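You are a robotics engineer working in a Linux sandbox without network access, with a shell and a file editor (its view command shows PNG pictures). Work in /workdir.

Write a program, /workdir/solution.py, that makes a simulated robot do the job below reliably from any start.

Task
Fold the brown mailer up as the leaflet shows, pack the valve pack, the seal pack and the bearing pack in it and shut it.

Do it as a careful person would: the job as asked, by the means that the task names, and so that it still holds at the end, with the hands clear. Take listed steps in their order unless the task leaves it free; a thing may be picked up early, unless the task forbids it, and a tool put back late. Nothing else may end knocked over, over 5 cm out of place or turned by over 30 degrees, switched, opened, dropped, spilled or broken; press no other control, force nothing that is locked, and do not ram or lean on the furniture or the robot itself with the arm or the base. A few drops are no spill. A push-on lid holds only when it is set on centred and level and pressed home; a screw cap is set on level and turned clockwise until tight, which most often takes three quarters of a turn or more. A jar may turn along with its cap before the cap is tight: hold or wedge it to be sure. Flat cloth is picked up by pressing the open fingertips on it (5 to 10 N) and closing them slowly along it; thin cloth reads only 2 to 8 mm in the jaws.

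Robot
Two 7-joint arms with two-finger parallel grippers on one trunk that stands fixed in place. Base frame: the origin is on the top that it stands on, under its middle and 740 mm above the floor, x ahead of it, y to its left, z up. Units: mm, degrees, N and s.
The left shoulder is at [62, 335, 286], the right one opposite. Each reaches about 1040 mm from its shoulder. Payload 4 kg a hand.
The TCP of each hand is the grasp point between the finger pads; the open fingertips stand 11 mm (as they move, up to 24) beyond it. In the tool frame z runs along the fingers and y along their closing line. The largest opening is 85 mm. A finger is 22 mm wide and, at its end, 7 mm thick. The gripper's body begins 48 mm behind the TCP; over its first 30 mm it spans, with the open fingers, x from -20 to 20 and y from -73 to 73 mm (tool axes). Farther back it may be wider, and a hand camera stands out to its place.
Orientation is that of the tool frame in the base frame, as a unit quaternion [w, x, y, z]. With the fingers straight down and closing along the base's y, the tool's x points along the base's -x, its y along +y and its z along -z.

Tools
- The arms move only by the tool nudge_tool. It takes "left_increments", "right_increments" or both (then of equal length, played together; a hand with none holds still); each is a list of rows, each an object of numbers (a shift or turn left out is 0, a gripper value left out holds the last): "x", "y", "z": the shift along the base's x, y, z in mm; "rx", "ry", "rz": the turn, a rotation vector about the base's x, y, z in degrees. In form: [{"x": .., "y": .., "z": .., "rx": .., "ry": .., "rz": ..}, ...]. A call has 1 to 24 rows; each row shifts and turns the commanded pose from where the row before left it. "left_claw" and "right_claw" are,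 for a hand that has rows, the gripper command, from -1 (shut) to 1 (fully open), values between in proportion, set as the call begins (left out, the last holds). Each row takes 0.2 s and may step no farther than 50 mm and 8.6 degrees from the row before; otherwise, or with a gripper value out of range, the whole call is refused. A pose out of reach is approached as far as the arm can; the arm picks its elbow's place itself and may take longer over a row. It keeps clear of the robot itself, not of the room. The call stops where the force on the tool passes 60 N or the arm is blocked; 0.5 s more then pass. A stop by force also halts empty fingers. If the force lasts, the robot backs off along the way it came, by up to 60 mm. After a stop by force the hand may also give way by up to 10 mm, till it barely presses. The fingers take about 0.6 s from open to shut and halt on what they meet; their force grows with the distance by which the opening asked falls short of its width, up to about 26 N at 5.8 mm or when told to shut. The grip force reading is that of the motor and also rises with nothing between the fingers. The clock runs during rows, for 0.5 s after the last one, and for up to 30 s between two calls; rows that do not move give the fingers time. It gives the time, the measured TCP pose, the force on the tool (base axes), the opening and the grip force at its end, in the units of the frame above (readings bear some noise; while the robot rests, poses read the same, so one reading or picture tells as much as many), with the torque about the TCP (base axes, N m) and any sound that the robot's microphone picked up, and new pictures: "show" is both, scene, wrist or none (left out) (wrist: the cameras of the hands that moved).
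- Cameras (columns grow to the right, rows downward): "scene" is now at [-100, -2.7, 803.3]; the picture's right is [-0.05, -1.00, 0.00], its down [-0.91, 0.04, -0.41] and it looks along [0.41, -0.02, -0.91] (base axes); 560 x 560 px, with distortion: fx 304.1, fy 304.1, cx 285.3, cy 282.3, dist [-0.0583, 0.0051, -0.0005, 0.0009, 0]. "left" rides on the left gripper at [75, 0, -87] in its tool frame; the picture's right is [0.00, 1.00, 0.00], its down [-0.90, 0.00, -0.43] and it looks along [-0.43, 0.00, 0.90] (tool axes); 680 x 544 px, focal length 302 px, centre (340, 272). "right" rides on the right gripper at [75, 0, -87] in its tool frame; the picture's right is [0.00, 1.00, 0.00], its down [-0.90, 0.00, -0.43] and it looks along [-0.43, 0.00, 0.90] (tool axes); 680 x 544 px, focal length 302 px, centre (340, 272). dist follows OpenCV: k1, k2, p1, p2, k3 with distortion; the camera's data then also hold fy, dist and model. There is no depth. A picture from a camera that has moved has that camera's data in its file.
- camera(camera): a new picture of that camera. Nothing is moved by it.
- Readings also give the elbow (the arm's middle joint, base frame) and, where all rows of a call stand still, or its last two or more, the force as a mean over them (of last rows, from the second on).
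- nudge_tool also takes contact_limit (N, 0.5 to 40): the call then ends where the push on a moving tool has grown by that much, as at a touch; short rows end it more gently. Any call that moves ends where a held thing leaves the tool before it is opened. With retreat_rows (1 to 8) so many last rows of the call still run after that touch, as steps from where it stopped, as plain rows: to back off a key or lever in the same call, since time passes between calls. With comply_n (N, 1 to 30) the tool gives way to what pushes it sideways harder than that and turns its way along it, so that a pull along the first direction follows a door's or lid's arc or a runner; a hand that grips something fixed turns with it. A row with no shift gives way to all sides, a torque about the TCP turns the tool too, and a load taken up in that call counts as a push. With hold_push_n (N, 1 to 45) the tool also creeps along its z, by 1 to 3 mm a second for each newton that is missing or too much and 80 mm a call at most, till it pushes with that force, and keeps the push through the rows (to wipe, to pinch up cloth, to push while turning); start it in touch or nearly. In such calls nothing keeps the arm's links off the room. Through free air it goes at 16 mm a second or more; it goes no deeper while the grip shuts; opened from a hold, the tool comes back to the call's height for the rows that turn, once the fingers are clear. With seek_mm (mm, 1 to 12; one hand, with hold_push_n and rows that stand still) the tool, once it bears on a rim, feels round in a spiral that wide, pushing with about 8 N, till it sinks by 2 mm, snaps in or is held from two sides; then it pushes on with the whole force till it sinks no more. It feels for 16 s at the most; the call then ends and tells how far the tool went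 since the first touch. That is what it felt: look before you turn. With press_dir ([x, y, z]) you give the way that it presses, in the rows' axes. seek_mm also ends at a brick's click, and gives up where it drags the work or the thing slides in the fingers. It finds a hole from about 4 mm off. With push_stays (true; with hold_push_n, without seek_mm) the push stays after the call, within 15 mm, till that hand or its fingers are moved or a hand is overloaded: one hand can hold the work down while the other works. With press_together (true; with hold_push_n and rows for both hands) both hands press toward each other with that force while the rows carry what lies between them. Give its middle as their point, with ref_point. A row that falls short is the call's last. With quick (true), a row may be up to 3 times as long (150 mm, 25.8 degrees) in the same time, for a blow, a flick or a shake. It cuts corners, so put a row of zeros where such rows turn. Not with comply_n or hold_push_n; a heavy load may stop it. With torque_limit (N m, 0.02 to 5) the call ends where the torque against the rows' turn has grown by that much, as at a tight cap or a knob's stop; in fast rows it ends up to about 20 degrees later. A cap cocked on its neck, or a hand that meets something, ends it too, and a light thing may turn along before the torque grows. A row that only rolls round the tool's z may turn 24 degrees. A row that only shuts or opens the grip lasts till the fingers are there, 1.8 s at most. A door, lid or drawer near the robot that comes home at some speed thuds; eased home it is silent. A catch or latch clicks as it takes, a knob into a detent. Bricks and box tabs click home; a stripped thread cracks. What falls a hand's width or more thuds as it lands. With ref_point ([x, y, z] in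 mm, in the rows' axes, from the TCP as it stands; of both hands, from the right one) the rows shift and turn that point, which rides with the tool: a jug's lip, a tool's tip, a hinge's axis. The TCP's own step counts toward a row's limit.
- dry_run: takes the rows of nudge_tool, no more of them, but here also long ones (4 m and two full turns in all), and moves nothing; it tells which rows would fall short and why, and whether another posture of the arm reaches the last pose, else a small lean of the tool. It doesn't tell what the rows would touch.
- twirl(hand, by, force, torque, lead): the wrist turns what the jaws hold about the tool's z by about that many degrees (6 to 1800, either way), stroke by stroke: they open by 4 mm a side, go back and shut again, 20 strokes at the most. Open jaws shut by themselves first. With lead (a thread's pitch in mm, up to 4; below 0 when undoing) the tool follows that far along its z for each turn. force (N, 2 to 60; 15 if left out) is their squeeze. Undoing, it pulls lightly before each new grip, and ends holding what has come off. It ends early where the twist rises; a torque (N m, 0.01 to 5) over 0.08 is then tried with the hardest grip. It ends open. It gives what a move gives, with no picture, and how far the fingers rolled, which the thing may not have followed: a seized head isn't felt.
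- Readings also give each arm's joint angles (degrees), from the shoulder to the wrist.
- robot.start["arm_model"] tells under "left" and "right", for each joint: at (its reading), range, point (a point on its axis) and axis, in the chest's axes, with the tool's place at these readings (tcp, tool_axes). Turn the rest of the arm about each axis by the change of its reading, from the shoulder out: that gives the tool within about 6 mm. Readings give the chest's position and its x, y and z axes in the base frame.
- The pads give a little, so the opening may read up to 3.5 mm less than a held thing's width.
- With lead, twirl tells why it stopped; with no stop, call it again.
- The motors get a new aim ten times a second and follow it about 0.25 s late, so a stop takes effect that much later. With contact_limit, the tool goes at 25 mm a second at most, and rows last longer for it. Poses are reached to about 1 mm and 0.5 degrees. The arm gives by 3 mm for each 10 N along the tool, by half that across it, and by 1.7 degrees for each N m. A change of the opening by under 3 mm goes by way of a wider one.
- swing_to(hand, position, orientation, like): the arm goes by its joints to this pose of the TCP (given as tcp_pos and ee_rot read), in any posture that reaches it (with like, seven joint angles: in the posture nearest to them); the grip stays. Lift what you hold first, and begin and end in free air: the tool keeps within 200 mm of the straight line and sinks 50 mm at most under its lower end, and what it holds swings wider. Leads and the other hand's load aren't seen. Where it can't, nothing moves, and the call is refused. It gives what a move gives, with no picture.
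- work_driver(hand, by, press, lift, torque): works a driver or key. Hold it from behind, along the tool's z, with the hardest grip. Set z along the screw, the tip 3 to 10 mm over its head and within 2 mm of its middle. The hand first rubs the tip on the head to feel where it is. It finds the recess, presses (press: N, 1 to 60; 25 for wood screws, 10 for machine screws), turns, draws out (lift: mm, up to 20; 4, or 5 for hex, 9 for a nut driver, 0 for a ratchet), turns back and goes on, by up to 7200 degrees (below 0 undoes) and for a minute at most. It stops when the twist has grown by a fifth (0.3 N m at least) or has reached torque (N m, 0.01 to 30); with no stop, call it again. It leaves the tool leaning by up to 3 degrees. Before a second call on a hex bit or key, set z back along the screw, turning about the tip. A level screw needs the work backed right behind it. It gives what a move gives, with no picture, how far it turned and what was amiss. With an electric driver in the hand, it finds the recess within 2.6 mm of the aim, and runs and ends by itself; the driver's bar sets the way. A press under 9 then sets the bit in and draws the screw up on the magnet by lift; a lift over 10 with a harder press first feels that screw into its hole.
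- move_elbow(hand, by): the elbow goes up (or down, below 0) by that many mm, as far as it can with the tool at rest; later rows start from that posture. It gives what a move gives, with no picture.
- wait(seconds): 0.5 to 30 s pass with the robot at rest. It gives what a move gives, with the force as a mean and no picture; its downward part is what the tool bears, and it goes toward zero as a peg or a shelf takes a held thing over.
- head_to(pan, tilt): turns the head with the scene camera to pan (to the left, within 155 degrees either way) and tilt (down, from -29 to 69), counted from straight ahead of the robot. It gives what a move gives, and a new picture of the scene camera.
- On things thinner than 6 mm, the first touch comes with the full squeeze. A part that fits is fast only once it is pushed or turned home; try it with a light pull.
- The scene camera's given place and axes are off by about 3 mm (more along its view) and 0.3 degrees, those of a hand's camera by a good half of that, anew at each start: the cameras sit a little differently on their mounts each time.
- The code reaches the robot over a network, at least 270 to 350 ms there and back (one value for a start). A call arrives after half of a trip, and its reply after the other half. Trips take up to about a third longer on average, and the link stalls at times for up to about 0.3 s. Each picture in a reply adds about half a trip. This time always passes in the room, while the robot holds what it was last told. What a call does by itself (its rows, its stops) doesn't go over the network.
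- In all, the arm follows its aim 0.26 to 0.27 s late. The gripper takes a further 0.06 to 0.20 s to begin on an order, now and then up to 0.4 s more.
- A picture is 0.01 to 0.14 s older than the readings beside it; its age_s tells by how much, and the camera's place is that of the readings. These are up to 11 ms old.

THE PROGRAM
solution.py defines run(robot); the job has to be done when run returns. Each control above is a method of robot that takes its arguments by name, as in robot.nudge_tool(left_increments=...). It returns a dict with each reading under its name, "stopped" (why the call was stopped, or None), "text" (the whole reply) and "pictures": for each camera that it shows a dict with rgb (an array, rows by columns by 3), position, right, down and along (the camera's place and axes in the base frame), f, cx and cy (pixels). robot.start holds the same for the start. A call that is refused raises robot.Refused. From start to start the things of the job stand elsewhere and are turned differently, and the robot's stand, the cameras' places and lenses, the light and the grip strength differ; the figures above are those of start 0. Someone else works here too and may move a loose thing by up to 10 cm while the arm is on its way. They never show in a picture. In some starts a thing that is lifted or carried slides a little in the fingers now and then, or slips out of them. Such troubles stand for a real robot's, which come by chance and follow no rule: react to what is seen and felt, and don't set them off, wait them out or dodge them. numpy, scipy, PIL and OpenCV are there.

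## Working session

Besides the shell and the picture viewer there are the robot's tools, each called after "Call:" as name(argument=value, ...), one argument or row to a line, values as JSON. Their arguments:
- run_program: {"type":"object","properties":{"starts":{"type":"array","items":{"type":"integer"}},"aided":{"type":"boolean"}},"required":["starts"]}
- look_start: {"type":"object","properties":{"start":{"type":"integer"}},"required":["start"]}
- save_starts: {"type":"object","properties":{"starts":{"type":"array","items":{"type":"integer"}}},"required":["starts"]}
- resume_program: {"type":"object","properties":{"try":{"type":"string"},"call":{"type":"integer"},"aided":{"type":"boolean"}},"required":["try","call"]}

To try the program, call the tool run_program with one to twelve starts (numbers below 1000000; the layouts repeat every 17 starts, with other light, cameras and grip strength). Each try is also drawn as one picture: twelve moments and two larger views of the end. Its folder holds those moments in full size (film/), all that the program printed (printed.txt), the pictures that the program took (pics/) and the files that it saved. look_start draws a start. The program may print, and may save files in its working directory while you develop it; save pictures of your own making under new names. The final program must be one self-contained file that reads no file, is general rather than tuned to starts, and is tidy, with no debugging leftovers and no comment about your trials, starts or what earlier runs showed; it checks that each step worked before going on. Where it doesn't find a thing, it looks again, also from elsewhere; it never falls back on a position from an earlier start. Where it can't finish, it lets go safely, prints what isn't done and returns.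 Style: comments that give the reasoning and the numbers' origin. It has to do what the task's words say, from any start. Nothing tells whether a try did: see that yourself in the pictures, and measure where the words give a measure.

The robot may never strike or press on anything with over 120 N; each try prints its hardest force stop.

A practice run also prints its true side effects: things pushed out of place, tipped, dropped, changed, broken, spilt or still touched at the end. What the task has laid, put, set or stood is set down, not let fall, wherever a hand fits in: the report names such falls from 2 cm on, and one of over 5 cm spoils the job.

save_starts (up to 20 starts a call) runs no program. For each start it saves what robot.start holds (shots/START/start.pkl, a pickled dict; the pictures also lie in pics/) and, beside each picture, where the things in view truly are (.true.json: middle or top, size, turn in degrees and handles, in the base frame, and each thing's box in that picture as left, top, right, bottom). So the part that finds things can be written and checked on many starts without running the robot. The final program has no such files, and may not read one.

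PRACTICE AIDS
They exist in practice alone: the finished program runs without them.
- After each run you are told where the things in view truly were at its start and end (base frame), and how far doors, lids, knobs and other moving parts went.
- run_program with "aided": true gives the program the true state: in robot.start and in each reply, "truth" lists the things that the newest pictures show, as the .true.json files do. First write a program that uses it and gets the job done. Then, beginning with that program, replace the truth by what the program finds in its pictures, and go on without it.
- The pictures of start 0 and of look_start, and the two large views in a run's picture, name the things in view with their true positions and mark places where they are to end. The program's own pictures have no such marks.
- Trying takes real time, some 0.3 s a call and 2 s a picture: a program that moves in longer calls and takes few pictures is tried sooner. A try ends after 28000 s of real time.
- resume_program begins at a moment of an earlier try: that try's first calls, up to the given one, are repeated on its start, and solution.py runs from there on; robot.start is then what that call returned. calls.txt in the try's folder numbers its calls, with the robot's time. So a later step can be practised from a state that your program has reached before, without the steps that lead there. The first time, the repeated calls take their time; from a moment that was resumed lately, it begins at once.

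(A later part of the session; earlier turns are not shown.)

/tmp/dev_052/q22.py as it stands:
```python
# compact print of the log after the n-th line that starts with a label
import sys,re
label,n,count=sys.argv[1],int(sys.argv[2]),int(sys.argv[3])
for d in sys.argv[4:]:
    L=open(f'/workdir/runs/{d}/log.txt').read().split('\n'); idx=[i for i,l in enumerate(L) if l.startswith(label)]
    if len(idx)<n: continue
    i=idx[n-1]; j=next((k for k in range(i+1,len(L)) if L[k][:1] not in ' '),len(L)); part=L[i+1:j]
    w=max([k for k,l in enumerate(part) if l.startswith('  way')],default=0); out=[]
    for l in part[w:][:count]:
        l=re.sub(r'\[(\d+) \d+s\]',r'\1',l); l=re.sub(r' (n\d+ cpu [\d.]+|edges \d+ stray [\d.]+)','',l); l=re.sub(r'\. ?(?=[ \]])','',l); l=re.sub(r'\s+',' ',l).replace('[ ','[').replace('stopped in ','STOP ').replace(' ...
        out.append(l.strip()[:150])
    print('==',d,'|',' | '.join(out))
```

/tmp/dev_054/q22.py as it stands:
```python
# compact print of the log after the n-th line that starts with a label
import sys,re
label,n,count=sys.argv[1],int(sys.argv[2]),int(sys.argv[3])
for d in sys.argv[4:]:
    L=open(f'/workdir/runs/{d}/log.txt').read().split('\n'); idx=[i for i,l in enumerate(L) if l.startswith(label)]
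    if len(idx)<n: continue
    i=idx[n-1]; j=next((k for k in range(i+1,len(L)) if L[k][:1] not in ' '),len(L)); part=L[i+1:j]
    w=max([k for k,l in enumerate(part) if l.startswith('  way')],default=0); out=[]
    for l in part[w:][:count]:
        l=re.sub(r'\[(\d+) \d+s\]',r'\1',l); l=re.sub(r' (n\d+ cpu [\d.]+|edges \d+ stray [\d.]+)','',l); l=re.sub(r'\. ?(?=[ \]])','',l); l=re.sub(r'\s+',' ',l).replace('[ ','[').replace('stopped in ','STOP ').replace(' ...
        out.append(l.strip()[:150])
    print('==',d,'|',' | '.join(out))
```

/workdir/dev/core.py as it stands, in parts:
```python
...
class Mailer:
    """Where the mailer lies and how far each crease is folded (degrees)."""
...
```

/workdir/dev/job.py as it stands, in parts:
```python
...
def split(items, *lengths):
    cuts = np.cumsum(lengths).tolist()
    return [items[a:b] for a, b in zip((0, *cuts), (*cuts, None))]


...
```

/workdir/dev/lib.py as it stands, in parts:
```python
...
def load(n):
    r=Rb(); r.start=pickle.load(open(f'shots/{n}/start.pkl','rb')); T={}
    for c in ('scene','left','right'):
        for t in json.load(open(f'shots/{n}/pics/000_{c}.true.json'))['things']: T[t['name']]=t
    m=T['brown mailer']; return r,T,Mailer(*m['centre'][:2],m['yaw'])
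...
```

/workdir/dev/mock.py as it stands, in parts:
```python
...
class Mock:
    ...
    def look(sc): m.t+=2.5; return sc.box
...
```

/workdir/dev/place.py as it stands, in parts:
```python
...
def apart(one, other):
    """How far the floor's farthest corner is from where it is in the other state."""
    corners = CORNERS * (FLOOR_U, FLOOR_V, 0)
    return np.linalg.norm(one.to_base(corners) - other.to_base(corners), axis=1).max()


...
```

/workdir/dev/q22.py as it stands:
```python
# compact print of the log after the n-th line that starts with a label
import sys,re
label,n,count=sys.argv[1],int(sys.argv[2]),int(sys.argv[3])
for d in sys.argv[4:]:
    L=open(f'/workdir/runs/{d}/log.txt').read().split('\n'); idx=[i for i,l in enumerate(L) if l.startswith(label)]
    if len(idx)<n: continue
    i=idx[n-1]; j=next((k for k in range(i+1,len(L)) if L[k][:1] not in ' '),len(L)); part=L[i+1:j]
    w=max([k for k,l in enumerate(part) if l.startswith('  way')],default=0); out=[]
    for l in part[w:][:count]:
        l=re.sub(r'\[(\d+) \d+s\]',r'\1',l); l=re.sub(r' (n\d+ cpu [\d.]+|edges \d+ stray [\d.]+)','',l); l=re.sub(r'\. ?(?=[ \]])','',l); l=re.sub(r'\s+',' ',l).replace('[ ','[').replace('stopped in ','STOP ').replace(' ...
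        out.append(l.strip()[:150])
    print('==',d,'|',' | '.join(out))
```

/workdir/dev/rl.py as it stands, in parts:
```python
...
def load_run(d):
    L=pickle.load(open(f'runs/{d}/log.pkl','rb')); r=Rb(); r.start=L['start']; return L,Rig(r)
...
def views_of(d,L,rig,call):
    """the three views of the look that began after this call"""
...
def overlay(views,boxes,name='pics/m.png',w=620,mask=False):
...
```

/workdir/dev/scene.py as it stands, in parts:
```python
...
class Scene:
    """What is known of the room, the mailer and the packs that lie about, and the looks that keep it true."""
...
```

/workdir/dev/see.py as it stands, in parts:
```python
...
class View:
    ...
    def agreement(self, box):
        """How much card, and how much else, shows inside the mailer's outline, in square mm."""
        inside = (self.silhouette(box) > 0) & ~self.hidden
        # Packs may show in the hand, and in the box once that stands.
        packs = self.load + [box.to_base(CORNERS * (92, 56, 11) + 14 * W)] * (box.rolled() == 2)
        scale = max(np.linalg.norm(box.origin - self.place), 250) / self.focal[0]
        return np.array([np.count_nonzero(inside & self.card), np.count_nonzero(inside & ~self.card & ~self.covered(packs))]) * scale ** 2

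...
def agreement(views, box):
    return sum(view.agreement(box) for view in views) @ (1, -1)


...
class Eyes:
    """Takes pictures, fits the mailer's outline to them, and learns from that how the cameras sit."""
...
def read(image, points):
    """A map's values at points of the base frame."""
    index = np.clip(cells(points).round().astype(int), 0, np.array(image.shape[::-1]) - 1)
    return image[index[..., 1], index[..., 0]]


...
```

```bash
cd /workdir; sed -i 's/\[:150\])/[:150])/' dev/q22.py; python3 dev/q22.py 'roll 1' 1 22 055_start75 055_start83 055_start68; grep -n -B3 -A1 '^roll 1' runs/055_start75/log.txt | head -8 | cut -c1-200; grep -E "look.*(be|fe)[+-]=" runs/055_start{75,83,68}/log.txt | grep -oE "start[0-9]+|(be|fe)[+-]=[0-9]+|(front|back)=[0-9]+" | tr '\n' ' ' | sed 's/start[0-9]* //2g' | cut -c1-900
```

```text
== 055_start75 | way291 24 left lean(45,-8,-v)@[197 -8 55] hold lean(-0,-0,+u)@[-97 0 48] | look294 (344,-6,90) shift 1 o+=46 i+=49 o-=47 i-=57~3 | 295 r[-116 4 64] F[-0.9 -0.5 5.5] w79.7 | 296 r[-109 3 61] F[0.2 -0.7 4.9] w59.3 | 297 r[-102 1 55] F[0.4 -0.1 6.3] w42.3 | 298 r[-96 0 50] F[-1.2 -0.3 7.5] w32.6 | 299 r[-96 -0 48] F[-2.2 -1.2 10] w33.1 | look302 (343,-41,90) shift 35 front=92 back=81 o+=20 i+=36 fe-=78~4 be-=78~4 o-=63 | 303 l[96 -7 54] F[-0.1 -0.2 1.7] w44.8 | 304 l[102 -20 137] F[-0.3 -0.5 0.2] w73.0 | 305 r[-103 2 42] F[0.3 -0.5 -0.1] w43.4 | 306 r[-111 4 47] F[-0.4 -0.4 -0.7] w59.2 | 307 r[-119 5 51] F[-0.1 0.4 -0.2] w80.5 | 308 r[-118 6 69] F[0.3 -0.3 0.7] w80.5 | !! Slip the box has slipped from under the other hand 308 | look311 (345,-60,88) shift 23 front=79 back=65 fe+=77~3 be+=78~4 o+=48 t+=-16~9 i+=68~9 fe-=78~4 be-=78~4 | 312 r[-31 -83 64] F[0.3 -0.1 -0.5] w30.3 l[305 -91 271] F[-0.5 1.3 0.6] w73.0 | elbow 313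 right 73 -> 67 1.3s tool 0.1 | look316 (345,-60,88) shift 1 front=79 back=66 o+=47 t+=-5~9 i+=59~8 o-=60~4 | 317 r[-30 -71 31] F[0.1 -0.2 0.2] w30.3 | 318 r[-30 -71 30] F[-0.1 0.3 0.6] w2.9
== 055_start83 | way274 25 left lean(45,-8,-v)@[193 -8 55] hold lean(-0,-0,+u)@[-97 0 48] | look277 (339,-4,89) shift 1 o+=46 i+=54 o-=45 i-=54~6 | 278 r[-117 3 66] F[-0.5 -0.6 5.8] w84.5 | 279 r[-110 1 61] F[-1.1 0.5 6] w62.4 | 280 r[-101 0 56] F[-1.8 0.5 6.9] w45.1 | 281 r[-97 -1 52] F[-0.7 0.1 8] w34.3 | 282 r[-96 -1 50] F[0.9 -0.2 10.4] w34.5 | look285 (339,-4,89) shift 1 front=91 back=91 o+=33 i+=54 fe-=106~4 be-=106~4 i-=56~4 | 286 l[94 -8 57] F[4.2 -0.2 4.1] w44.6 | 287 l[87 15 27] F[-1.1 0.5 0.9] w43.8 | 289 l[93 14 24] F[-1.8 1.2 3.3] w31.0 | 289 l[93 14 24] F[-1.8 1.2 3.3] w31.0 | 290 l[90 -3 105] F[0.8 0.3 -0.1] w59.7 | 291 r[-102 2 42] F[-0.1 0.1 -0.2] w44.7 | 292 r[-109 3 48] F[0.9 -0.8 0] w61.5 | 293 r[-117 4 51] F[0.9 0.3 0.4] w83.6 | 294 r[-117 3 68] F[-0.2 0.3 0.1] w83.6 | !! Slip the box has slipped from under the other hand 294 | look297 (326,-17,96) shift 34 front=60 back=102 fe+=78~4 be+=78~4 o+=67 t+=-28~10 i+=51~10 fe-=78~3 be-=78~4 o-=49 i-=29~3 | 298 l[238 -152 267] F[0.5 0.2 -0.6] w60.4 r[-30 -106 54] F[-0.5 0.3 0.6] w29.8 | elbow 299 right 82 -> 52 1.5s tool 0.1 | look302 (468,176,33) shift 344 front=61 back=84 o+=67~7 t+=-21~12 i+=42~13 i-=18~7
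== 055_start68 | way225 25 left lean(45,-8,-v)@[192 -8 60] hold lean(-0,-0,+u)@[-97 0 48] | look228 (344,-4,90) shift 1 o+=46 i+=51 o-=48~3 i-=56~5 | 229 r[-117 2 65] F[-0.6 -0.5 5.1] w87.2 | 230 r[-109 1 61] F[-0.5 -1 5.9] w61.3 | 231 r[-102 -0 56] F[0 -1.1 7.5] w46.4 | 232 r[-96 -2 51] F[-0.8 -1.3 9.7] w36.9 | 233 r[-96 -2 51] F[-0.4 -0.9 12.1] w35.8 | look236 (343,-4,90) shift 1 front=93 back=91 o+=37 i+=51 fe-=106~4 be-=106~4 i-=53~3 | 237 l[94 -10 59] F[3 -0.6 3.4] w44.7 | 238 l[89 12 30] F[3.3 -3.1 3.4] w44.9 | 239 l[94 14 24] F[-0.4 -0.2 -0.3] w31.1 | 241 l[99 13 23] F[1.3 1.3 6.8] w21.2 | 241 l[99 13 23] F[1.3 1.3 6.8] w21.2 | 242 r[-96 -1 58] F[0.1 -1.1 2.8] w51.4 | 243 l[104 13 20] F[1.8 2 7.8] w9.5 | 244 l[104 12 15] F[7.3 5.3 45.4] w9.6 | 245 l[104 11 14] F[8.5 6 44.1] w9.6 | 246 l[103 10 10] F[5.2 6 43.6] w11.9 heard: click, click | 247 l[105 -0 85] F[-0.1 0.2 0.2] w27.3 | look250 (342,-5,90) shift 2 fe+=90 be+=90 o+=90 t+=90 i+=90 fe-=100~3 be-=100~3 o-=46
230-    [281 567s] r[-146.    0.   83.] F[ 0.6  1.9 -0.6] w3.2
231-    [282 569s] r[-136.  -25.  124.] F[ 0.1 -0.4  0.2] w37.9
232-  look[285 570s] (344,-6,90) shift 2 edges 395 stray 0.023 n2 cpu 1.0 o-=46 i-=53
233:roll 1 [285 570s]
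234-    [286 574s] l[50. -2. 10.] F[-0.3  0.4 -0.6] w0.0
--
261-    [319 652s] r[-31. -70.  32.] F[0.  0.  0.3] w2.9
262-    [320 653s] r[-32. -77.  77.] F[ 0.7 -0.   1. ] w38.2
start75 front=78 be+=1 be+=78 fe+=0 fe+=78 front=75 be-=0 be-=78 fe-=78 front=92 back=81 fe-=78 be-=78 front=79 back=65 fe+=77 be+=78 fe-=78 be-=78 front=88 back=80 fe-=78 be-=78 front=74 back=75 fe+=75 be+=78 fe-=77 be-=77 front=78 back=79 fe-=106 be-=106 front=78 back=81 fe-=106 be-=106 front=78 back=71 be+=78 front=75 fe+=78 front=71 back=66 be-=1 back=73 be-=78 front=73 fe-=78 front=91 back=91 fe-=106 be-=106 front=60 back=102 fe+=78 be+=78 fe-=78 be-=78 front=76 be+=1 back=71 be+=81 back=65 front=72 fe+=78 be-=1 back=72 be-=78 fe-=78 front=93 back=91 fe-=106 be-=106 fe+=90 be+=90 fe-=100 be-=100 fe-=90 be-=90 
```

```bash
cd /workdir; cat dev/q23.py; python3 dev/q23.py 055_start75:294 055_start75:302 055_start83:277 055_start83:285; ls runs/055_start75/film | head -20 | tr '\n' ' '
```

```text
# plain pictures of looks: RUN:call[:cams] ...
exec(open('/workdir/dev/rl.py').read())
ims=[]
for a in sys.argv[1:]:
    d,c,*cams=a.split(':'); L,rig=load_run(d); lk,eyes,views=views_of(d,L,rig,int(c)-3); T=Mailer(*lk['true'])
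    for v in views:
        if not cams or v.camera[0] in cams[0]:
            im=v.rgb
            if v.camera=='scene':
                x,y=np.clip(v.project(T.to_base((0,20,50))).astype(int),110,450); im=im[y-88:y+88,x-110:x+110]
            ims.append(cv2.resize(im,(680,544),interpolation=cv2.INTER_CUBIC))
sheet(ims,3,520,'pics/m.png')
00_0s.png 01_87s.png 02_168s.png 03_258s.png 04_386s.png 05_441s.png 06_515s.png 07_607s.png 08_693s.png 09_721s.png 10_746s.png 11_771s.png 
```

View /workdir/pics/m.png

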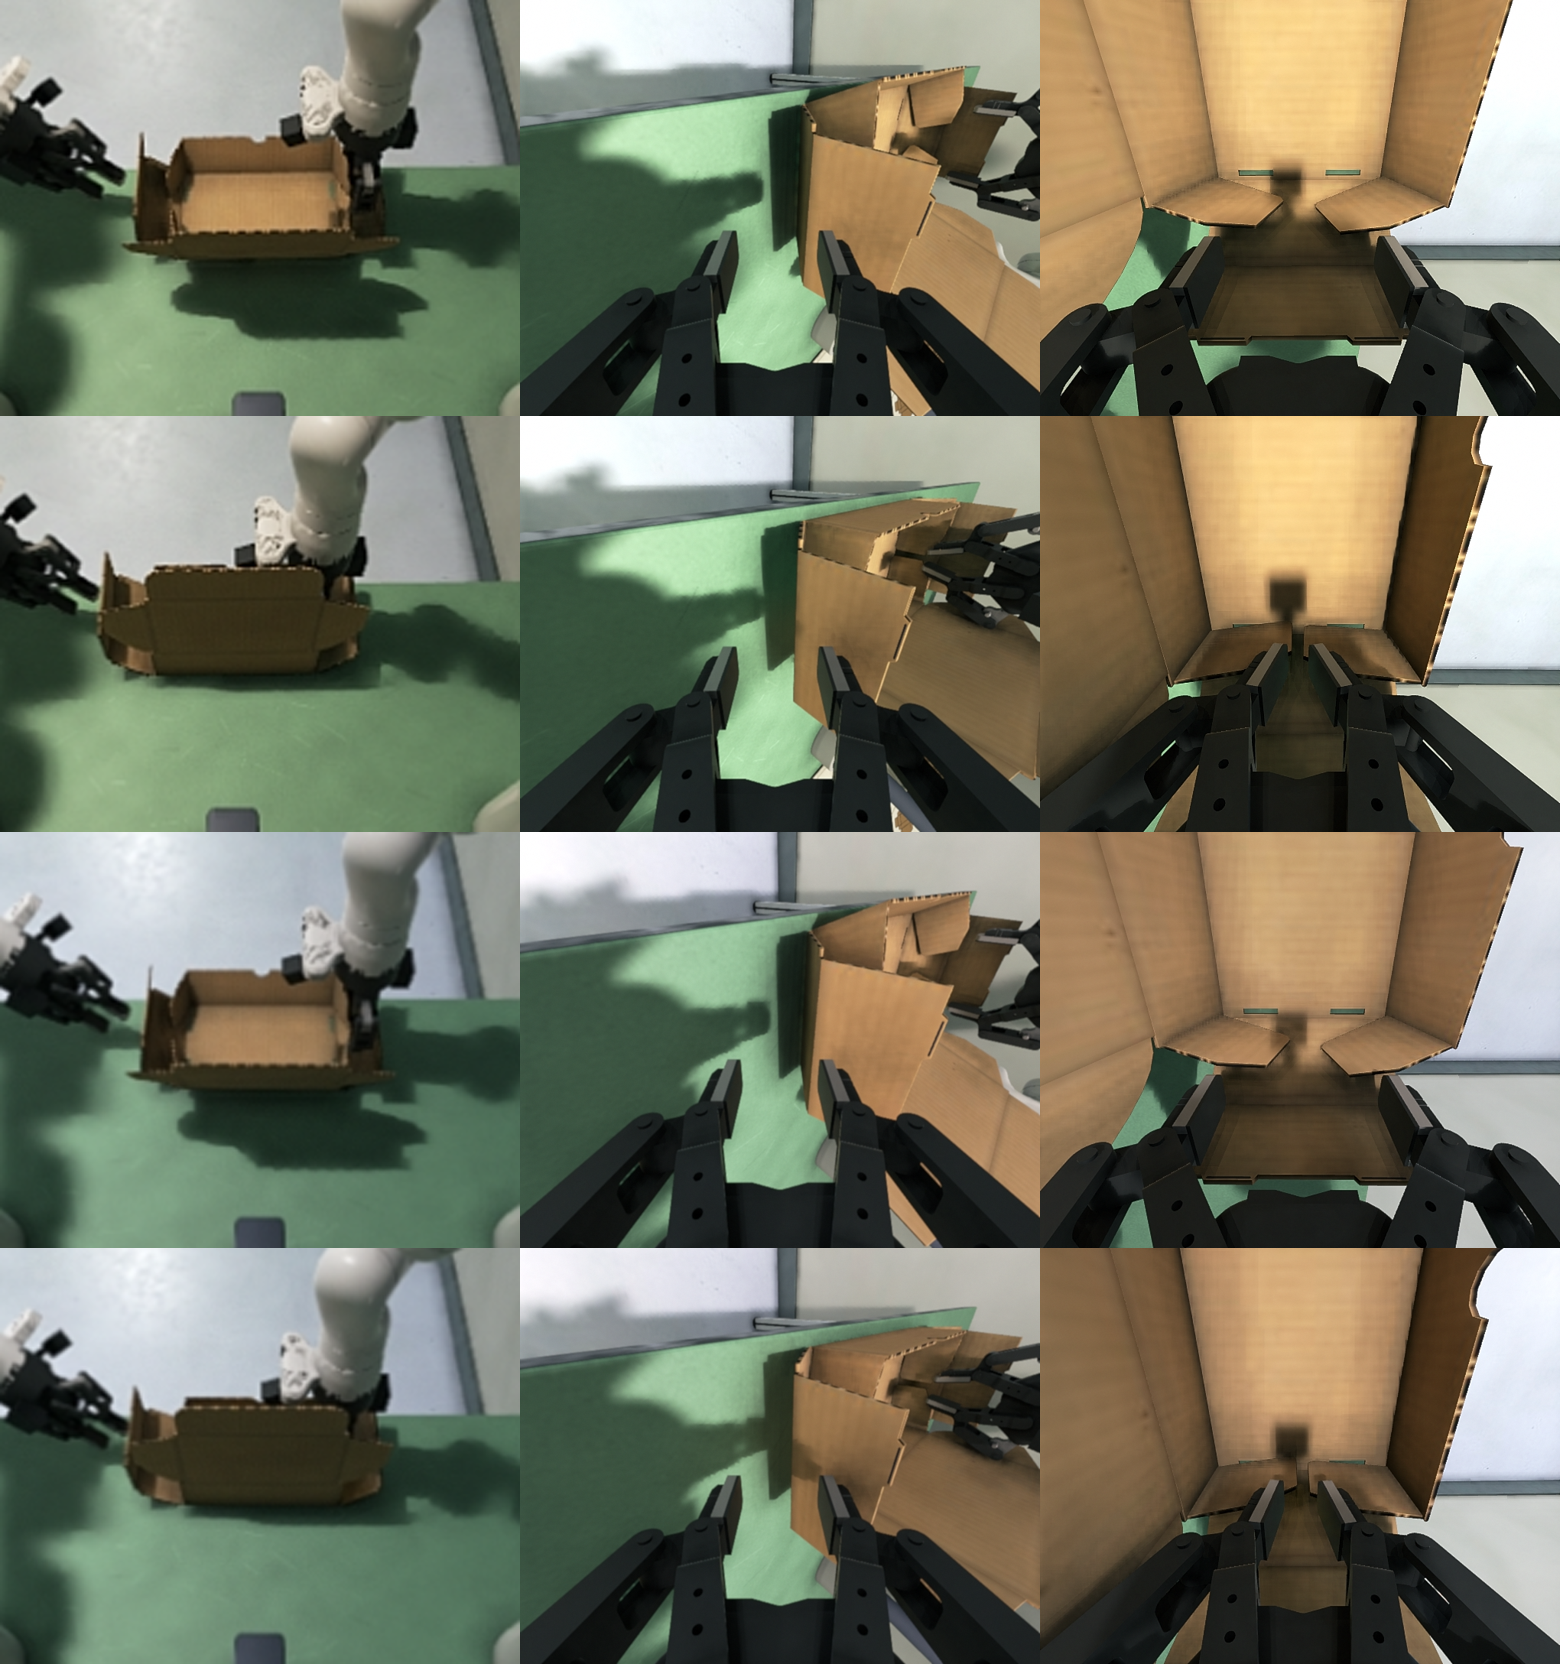

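```bash
cd /workdir; cat > dev/q34.py <<'EOF'
# replay looks: RUN:call (number in the look line)...
exec(open('/workdir/dev/rl.py').read())
_f=Eyes.fit
def fit(s,views,guess,loose,far):
    f=_f(s,views,guess,loose,far); b=f.box
    if VERB: print('   fit from',round(guess.x),round(guess.y),round(guess.yaw),far,'->',round(b.x),round(b.y),round(b.yaw),'edges',f.edges,'stray %.3f'%f.stray,'agr',[tuple((v.agreement(b)/100).round().astype(int).tolist()) for v in views],round(agreement(views,b)/100),{(n if isinstance(n,str) else n[0][:7]+str(n[1])):round(a) for n,a in b.folds.items() if abs(a-G.folds[n])>8})
    return f
Eyes.fit=fit; VERB=not os.environ.get('Q')
for a in sys.argv[1:]:
    d,call=a.split(':'); call=int(call)-3; L,rig=load_run(d)
    lk,eyes,views=views_of(d,L,rig,call); prev=[l for l in L['looks'] if l['call']<call][-1]
    sc=Scene(rig); sc.eyes=eyes; G=sc.box=Mailer(*lk['guess']); sc.seen=Mailer(*prev['fit']); sc.doubts=dict(lk['doubts'])
    it=iter(views); sc.head_to=lambda p: next(it); eyes.view=lambda h: next(it)
    t=time.time(); b=sc.look(); T=Mailer(*lk['true']); print(a,round(b.x),round(b.y),round(b.yaw),'logged',round(T.x),round(T.y),round(T.yaw),'err',round(apart(b,T),1),sc.in_doubt,round(time.time()-t,1))
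overlay(views,[G,b],mask=True)
EOF
python3 dev/q34.py 055_start75:302; python3 - <<'EOF'
import pickle,numpy as np
for d,a,b in (('055_start83',282,295),('055_start68',233,243),('055_start75',299,305)):
    L=pickle.load(open(f'/workdir/runs/{d}/log.pkl','rb')); print(d)
    for c,n,k,x in L['replies']:
        if a<=c<=b and n!='camera': print(' ',c,n,'R',np.round(x['right_tcp_pos']),x['right_contact_force'],x['right_gripper_width'],'L',np.round(x['left_tcp_pos']),x['left_contact_force'],x['left_gripper_width'],x['stopped'])
EOF
```

```text
   fit from 344 -6 90 1.5 -> 343 -5 90 edges 370 stray 0.061 agr [(276, 125), (719, 13), (1416, 18)] 2255 {}
   fit from 344 -6 90 6.0 -> 343 -3 90 edges 368 stray 0.062 agr [(276, 127), (709, 15), (1416, 18)] 2242 {}
   fit from 344 -6 90 6.0 -> 344 -2 90 edges 571 stray 0.070 agr [(275, 132), (610, 17), (1393, 24)] 2106 {'back': 66, 'front e-1': 78, 'back ea-1': 78}
   fit from 344 -6 90 6.0 -> 343 -5 90 edges 365 stray 0.061 agr [(276, 125), (719, 14), (1416, 19)] 2254 {'front e-1': 78, 'back ea-1': 78}
   fit from 344 -6 90 6.0 -> 343 -3 90 edges 368 stray 0.062 agr [(276, 127), (709, 15), (1416, 18)] 2242 {}
   fit from 344 -6 90 6.0 -> 343 -3 90 edges 368 stray 0.062 agr [(276, 127), (709, 15), (1416, 18)] 2242 {}
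   fit from 332 -51 92 6.0 -> 344 -36 90 edges 367 stray 0.072 agr [(232, 138), (675, 11), (1406, 30)] 2134 {'back': 66, 'front e-1': 78, 'back ea-1': 78, 'outer-1': 61}
   fit from 332 -51 92 6.0 -> 343 -41 90 edges 227 stray 0.073 agr [(268, 152), (837, 15), (1405, 30)] 2313 {'back': 81, 'outer1': 20, 'inner1': 36, 'front e-1': 78, 'back ea-1': 78, 'outer-1': 63}
055_start75:302 343 -41 90 logged 343 -41 90 err 0.0 True 10.4
055_start83
  282 nudge_tool R [ 339. -100.   73.] [0.2, 0.9, 10.4] 34.5 L [352. 206.  71.] [0.4, 0.0, 0.1] 43.2 None
  283 head_to R [ 339. -100.   73.] [0.4, 0.5, 10.3] 34.5 L [352. 206.  71.] [-0.3, 0.2, -0.5] 43.2 None
  286 nudge_tool R [ 338. -100.   72.] [-1.2, -0.6, 10.5] 34.6 L [351. 106.  72.] [0.2, 4.2, 4.1] 44.6 None
  287 nudge_tool R [ 338. -100.   66.] [-0.1, -0.5, 7.7] 27.2 L [338.  90.  43.] [-0.5, -1.1, 0.9] 43.8 None
  288 nudge_tool R [ 338. -100.   54.] [0.4, 0.2, 0.7] 34.9 L [340.  94.  42.] [-0.7, 0.7, 1.0] 31.0 stopped in row 3 (left hand): the held thing left the tool; the commanded pose is now the measured one
  289 nudge_tool R [ 338. -100.   54.] [0.1, -0.3, -0.9] 34.9 L [340.  94.  42.] [-1.2, -1.8, 3.3] 31.0 None
  290 nudge_tool R [ 338. -100.   54.] [-0.4, 0.0, 0.4] 34.9 L [354.  89. 120.] [-0.3, 0.8, -0.1] 59.7 None
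  291 nudge_tool R [ 337. -106.   63.] [-0.1, -0.1, -0.2] 44.7 L [354.  89. 120.] [0.0, 0.3, 0.3] 59.7 None
  292 nudge_tool R [ 336. -113.   66.] [0.8, 0.9, 0.0] 61.5 L [354.  89. 119.] [-0.7, -0.2, -0.4] 59.7 None
  293 nudge_tool R [ 335. -121.   62.] [-0.3, 0.9, 0.4] 83.6 L [354.  89. 119.] [-1.8, -0.5, -0.3] 60.4 None
  294 nudge_tool R [ 336. -121.   80.] [-0.3, -0.2, 0.1] 83.6 L [354.  89. 119.] [-0.5, -0.5, 0.7] 60.4 None
  295 head_to R [ 336. -121.   79.] [0.5, -0.1, 0.1] 83.6 L [354.  89. 119.] [-0.2, 0.4, 0.2] 60.4 None
055_start68
  233 nudge_tool R [ 345. -100.   74.] [0.9, -0.4, 12.1] 35.8 L [356. 205.  74.] [-0.1, 0.3, -0.2] 43.5 None
  234 head_to R [ 345. -100.   74.] [0.5, -0.5, 11.9] 35.8 L [356. 205.  74.] [0.6, -0.1, 0.0] 43.5 None
  237 nudge_tool R [ 345. -100.   74.] [0.9, -0.8, 13.3] 35.8 L [356. 104.  74.] [0.6, 3.0, 3.4] 44.7 None
  238 nudge_tool R [ 345. -100.   74.] [1.5, 0.0, 8.6] 35.8 L [345.  91.  47.] [3.1, 3.3, 3.4] 44.9 None
  239 nudge_tool R [ 345. -100.   74.] [1.3, -0.5, 11.4] 36.6 L [344.  94.  43.] [0.2, -0.4, -0.3] 31.1 None
  240 nudge_tool R [ 345. -100.   74.] [0.5, 0.3, 11.4] 36.6 L [344.  96.  43.] [0.2, 4.2, 0.8] 23.9 stopped in row 2 (left hand): the held thing left the tool; the commanded pose is now the measured one
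  241 nudge_tool R [ 345. -100.   74.] [0.9, -0.2, 11.7] 36.6 L [344.  96.  43.] [-1.3, 1.3, 6.8] 21.2 None
  242 nudge_tool R [ 345. -100.   79.] [1.1, 0.1, 2.8] 51.4 L [344.  96.  42.] [-0.2, 2.0, 4.4] 20.0 None
  243 nudge_tool R [ 345. -100.   79.] [1.1, 0.7, 2.3] 51.4 L [344. 100.  40.] [-2.0, 1.8, 7.8] 9.5 None
055_start75
  299 nudge_tool R [ 345. -102.   71.] [1.2, -2.2, 10.0] 33.1 L [356. 205.  75.] [0.9, 0.1, -1.4] 44.4 None
  300 head_to R [ 345. -102.   71.] [0.8, -0.3, 9.9] 33.2 L [356. 205.  75.] [-0.5, -0.3, 0.1] 44.4 None
  303 nudge_tool R [ 344. -103.   59.] [-1.9, 0.9, 0.1] 36.1 L [353.  71.  70.] [0.2, -0.1, 1.7] 44.8 None
  304 nudge_tool R [ 344. -102.   52.] [0.3, 0.0, 0.4] 34.7 L [366.  72. 147.] [0.5, -0.3, 0.2] 73.0 None
  305 nudge_tool R [ 341. -144.   64.] [0.5, 0.3, -0.1] 43.4 L [366.  72. 147.] [0.2, 0.1, -0.4] 73.0 None
```

View /workdir/pics/m.png

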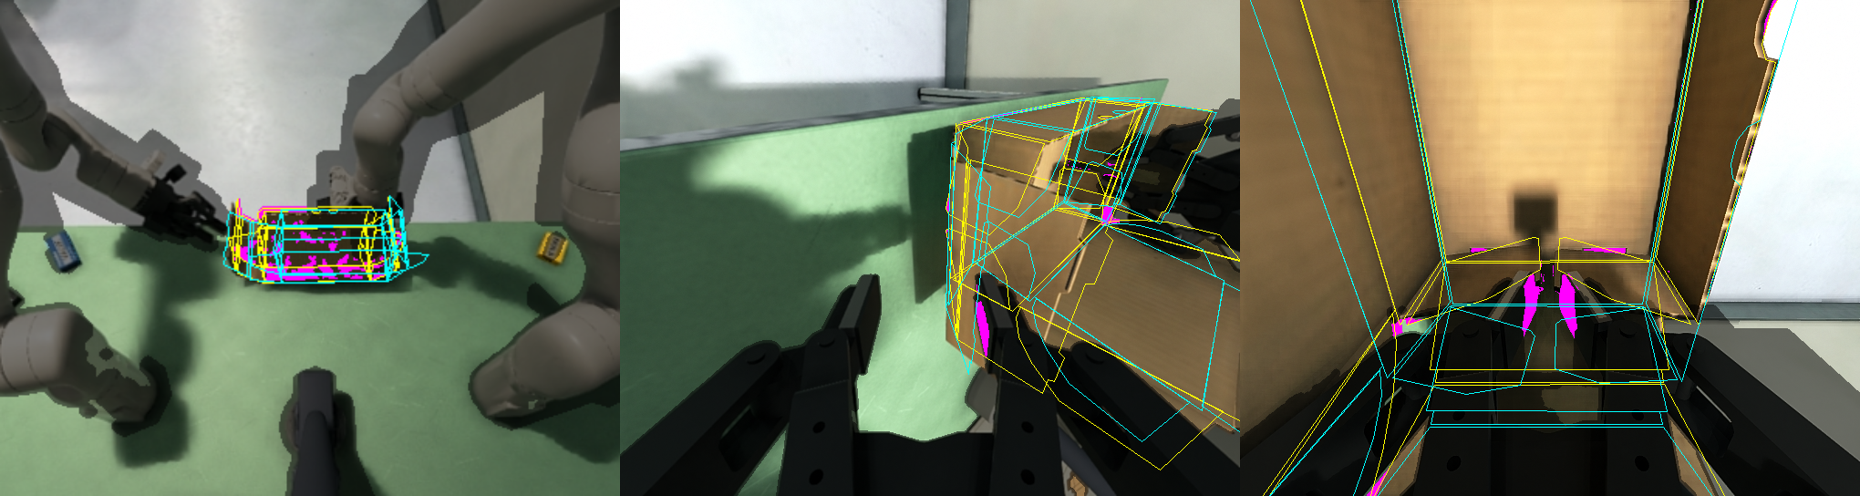

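```bash
cd /workdir; python3 dev/q23.py 055_start83:297 055_start83:302; awk '/^roll 1/{f=1} f' runs/055_start83/log.txt | sed -n 19,34p | cut -c1-210
```

```text
    [292 566s] r[-109.    3.   48.] F[ 0.9 -0.8  0. ] w61.5
    [293 567s] r[-117.    4.   51.] F[0.9 0.3 0.4] w83.6
    [294 568s] r[-117.    3.   68.] F[-0.2  0.3  0.1] w83.6
  !! Slip the box has slipped from under the other hand [294 568s]
  look[297 570s] (326,-17,96) shift 34 edges 99 stray 0.048 n10 cpu 10.0 front=60 back=102 fe+=78~4 be+=78~4 o+=67 t+=-28~10 i+=51~10 fe-=78~3 be-=78~4 o-=49 i-=29~3
    [298 584s] l[ 238. -152.  267.] F[ 0.5  0.2 -0.6] w60.4 r[ -30. -106.   54.] F[-0.5  0.3  0.6] w29.8
    elbow [299 586s] right 82 -> 52 1.5s tool 0.1 
  look[302 587s] (468,176,33) shift 344 edges 28 stray 0.214 n8 cpu 8.2 front=61 back=84 o+=67~7 t+=-21~12 i+=42~13 i-=18~7
roll 1 [302 587s]
  approach failed: the arms find no way to work together 6 6 []
  !! Slip the arms find no way to work together [302 587s]
  look[305 598s] (469,175,33) shift 1 edges 27 stray 0.214 n8 cpu 7.8 o+=66~9 t+=-22~13 i+=41~14 o-=53 i-=20~7
stand_back [305 598s]
    [306 610s] l[ 20.  65. 271.] F[-0.2  0.   0. ] w60.4 r[-244. -338.  268.] F[ 0.1  0.8 -0.4] w29.8
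  look[309 611s] (469,175,34) shift 2 edges 24 stray 0.242 n8 cpu 9.0 o+=65~9 t+=-23~13 i+=40~14 i-=20~9
roll 1 [309 611s]
```

View /workdir/pics/m.png

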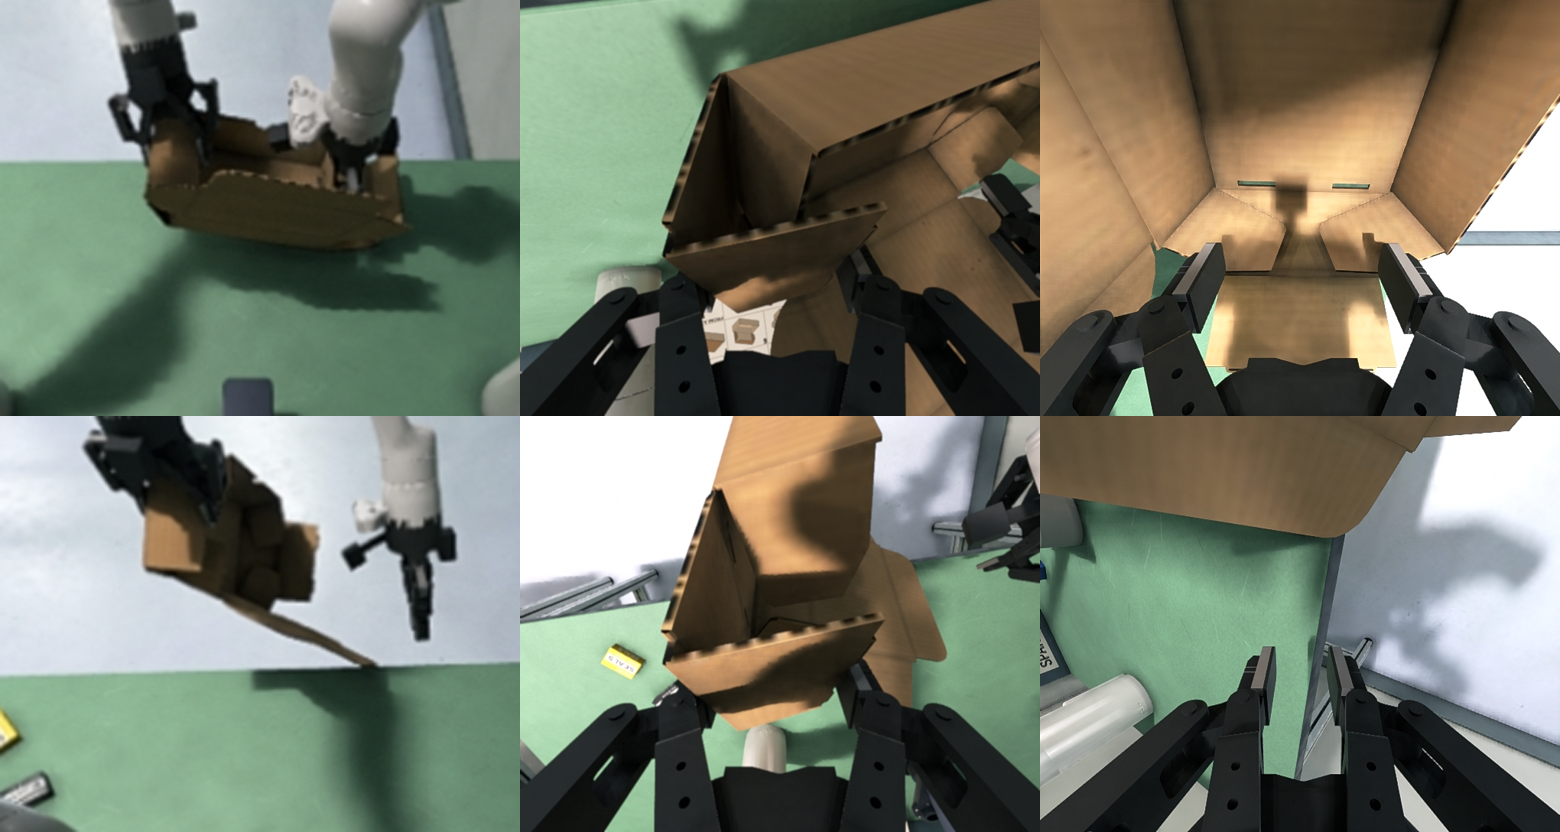

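```bash
cd /workdir; ls; ls dev | head -80; wc -l dev/{core,rig,see,scene,plans,place,job,dbg}.py solution.py
```

```text
__pycache__
data
dev
mock
pics
rep
runs
shots
snap52
snap55
solution.py
start0
b.sh
base0.py
base1.py
col.npy
core.py
dbg.py
e1.py
e2.py
e3.py
e4.py
grip.py
job.py
job_old.py
kin.py
lay.py
lib.py
lib2.py
mk.sh
mkreh.py
mock.py
p1.py
p2.py
p3.py
place.py
plans.py
q1.py
q10.py
q11.py
q12.py
q13.py
q14.py
q15.py
q2.py
q20.py
q21.py
q22.py
q23.py
q24.py
q25.py
q26.py
q27.py
q28.py
q29.py
q3.py
q30.py
q31.py
q32.py
q33.py
q34.py
q35.py
q36.py
q37.py
q4.py
q5.py
q6.py
q7.py
q8.py
q9.py
r1.py
rect.py
rig.py
rl.py
s019.pkl
s028.pkl
s030.pkl
scene.py
scene_050.py
see.py
see_050.py
sub.py
t1.py
t2.py
t3.py
t4.py
t5.py
t6.py
t7.py
top.py
v1.py
v2.py
   393 dev/core.py
   381 dev/rig.py
   475 dev/see.py
   156 dev/scene.py
   527 dev/plans.py
   241 dev/place.py
   582 dev/job.py
   147 dev/dbg.py
  2902 solution.py
  5804 total
```

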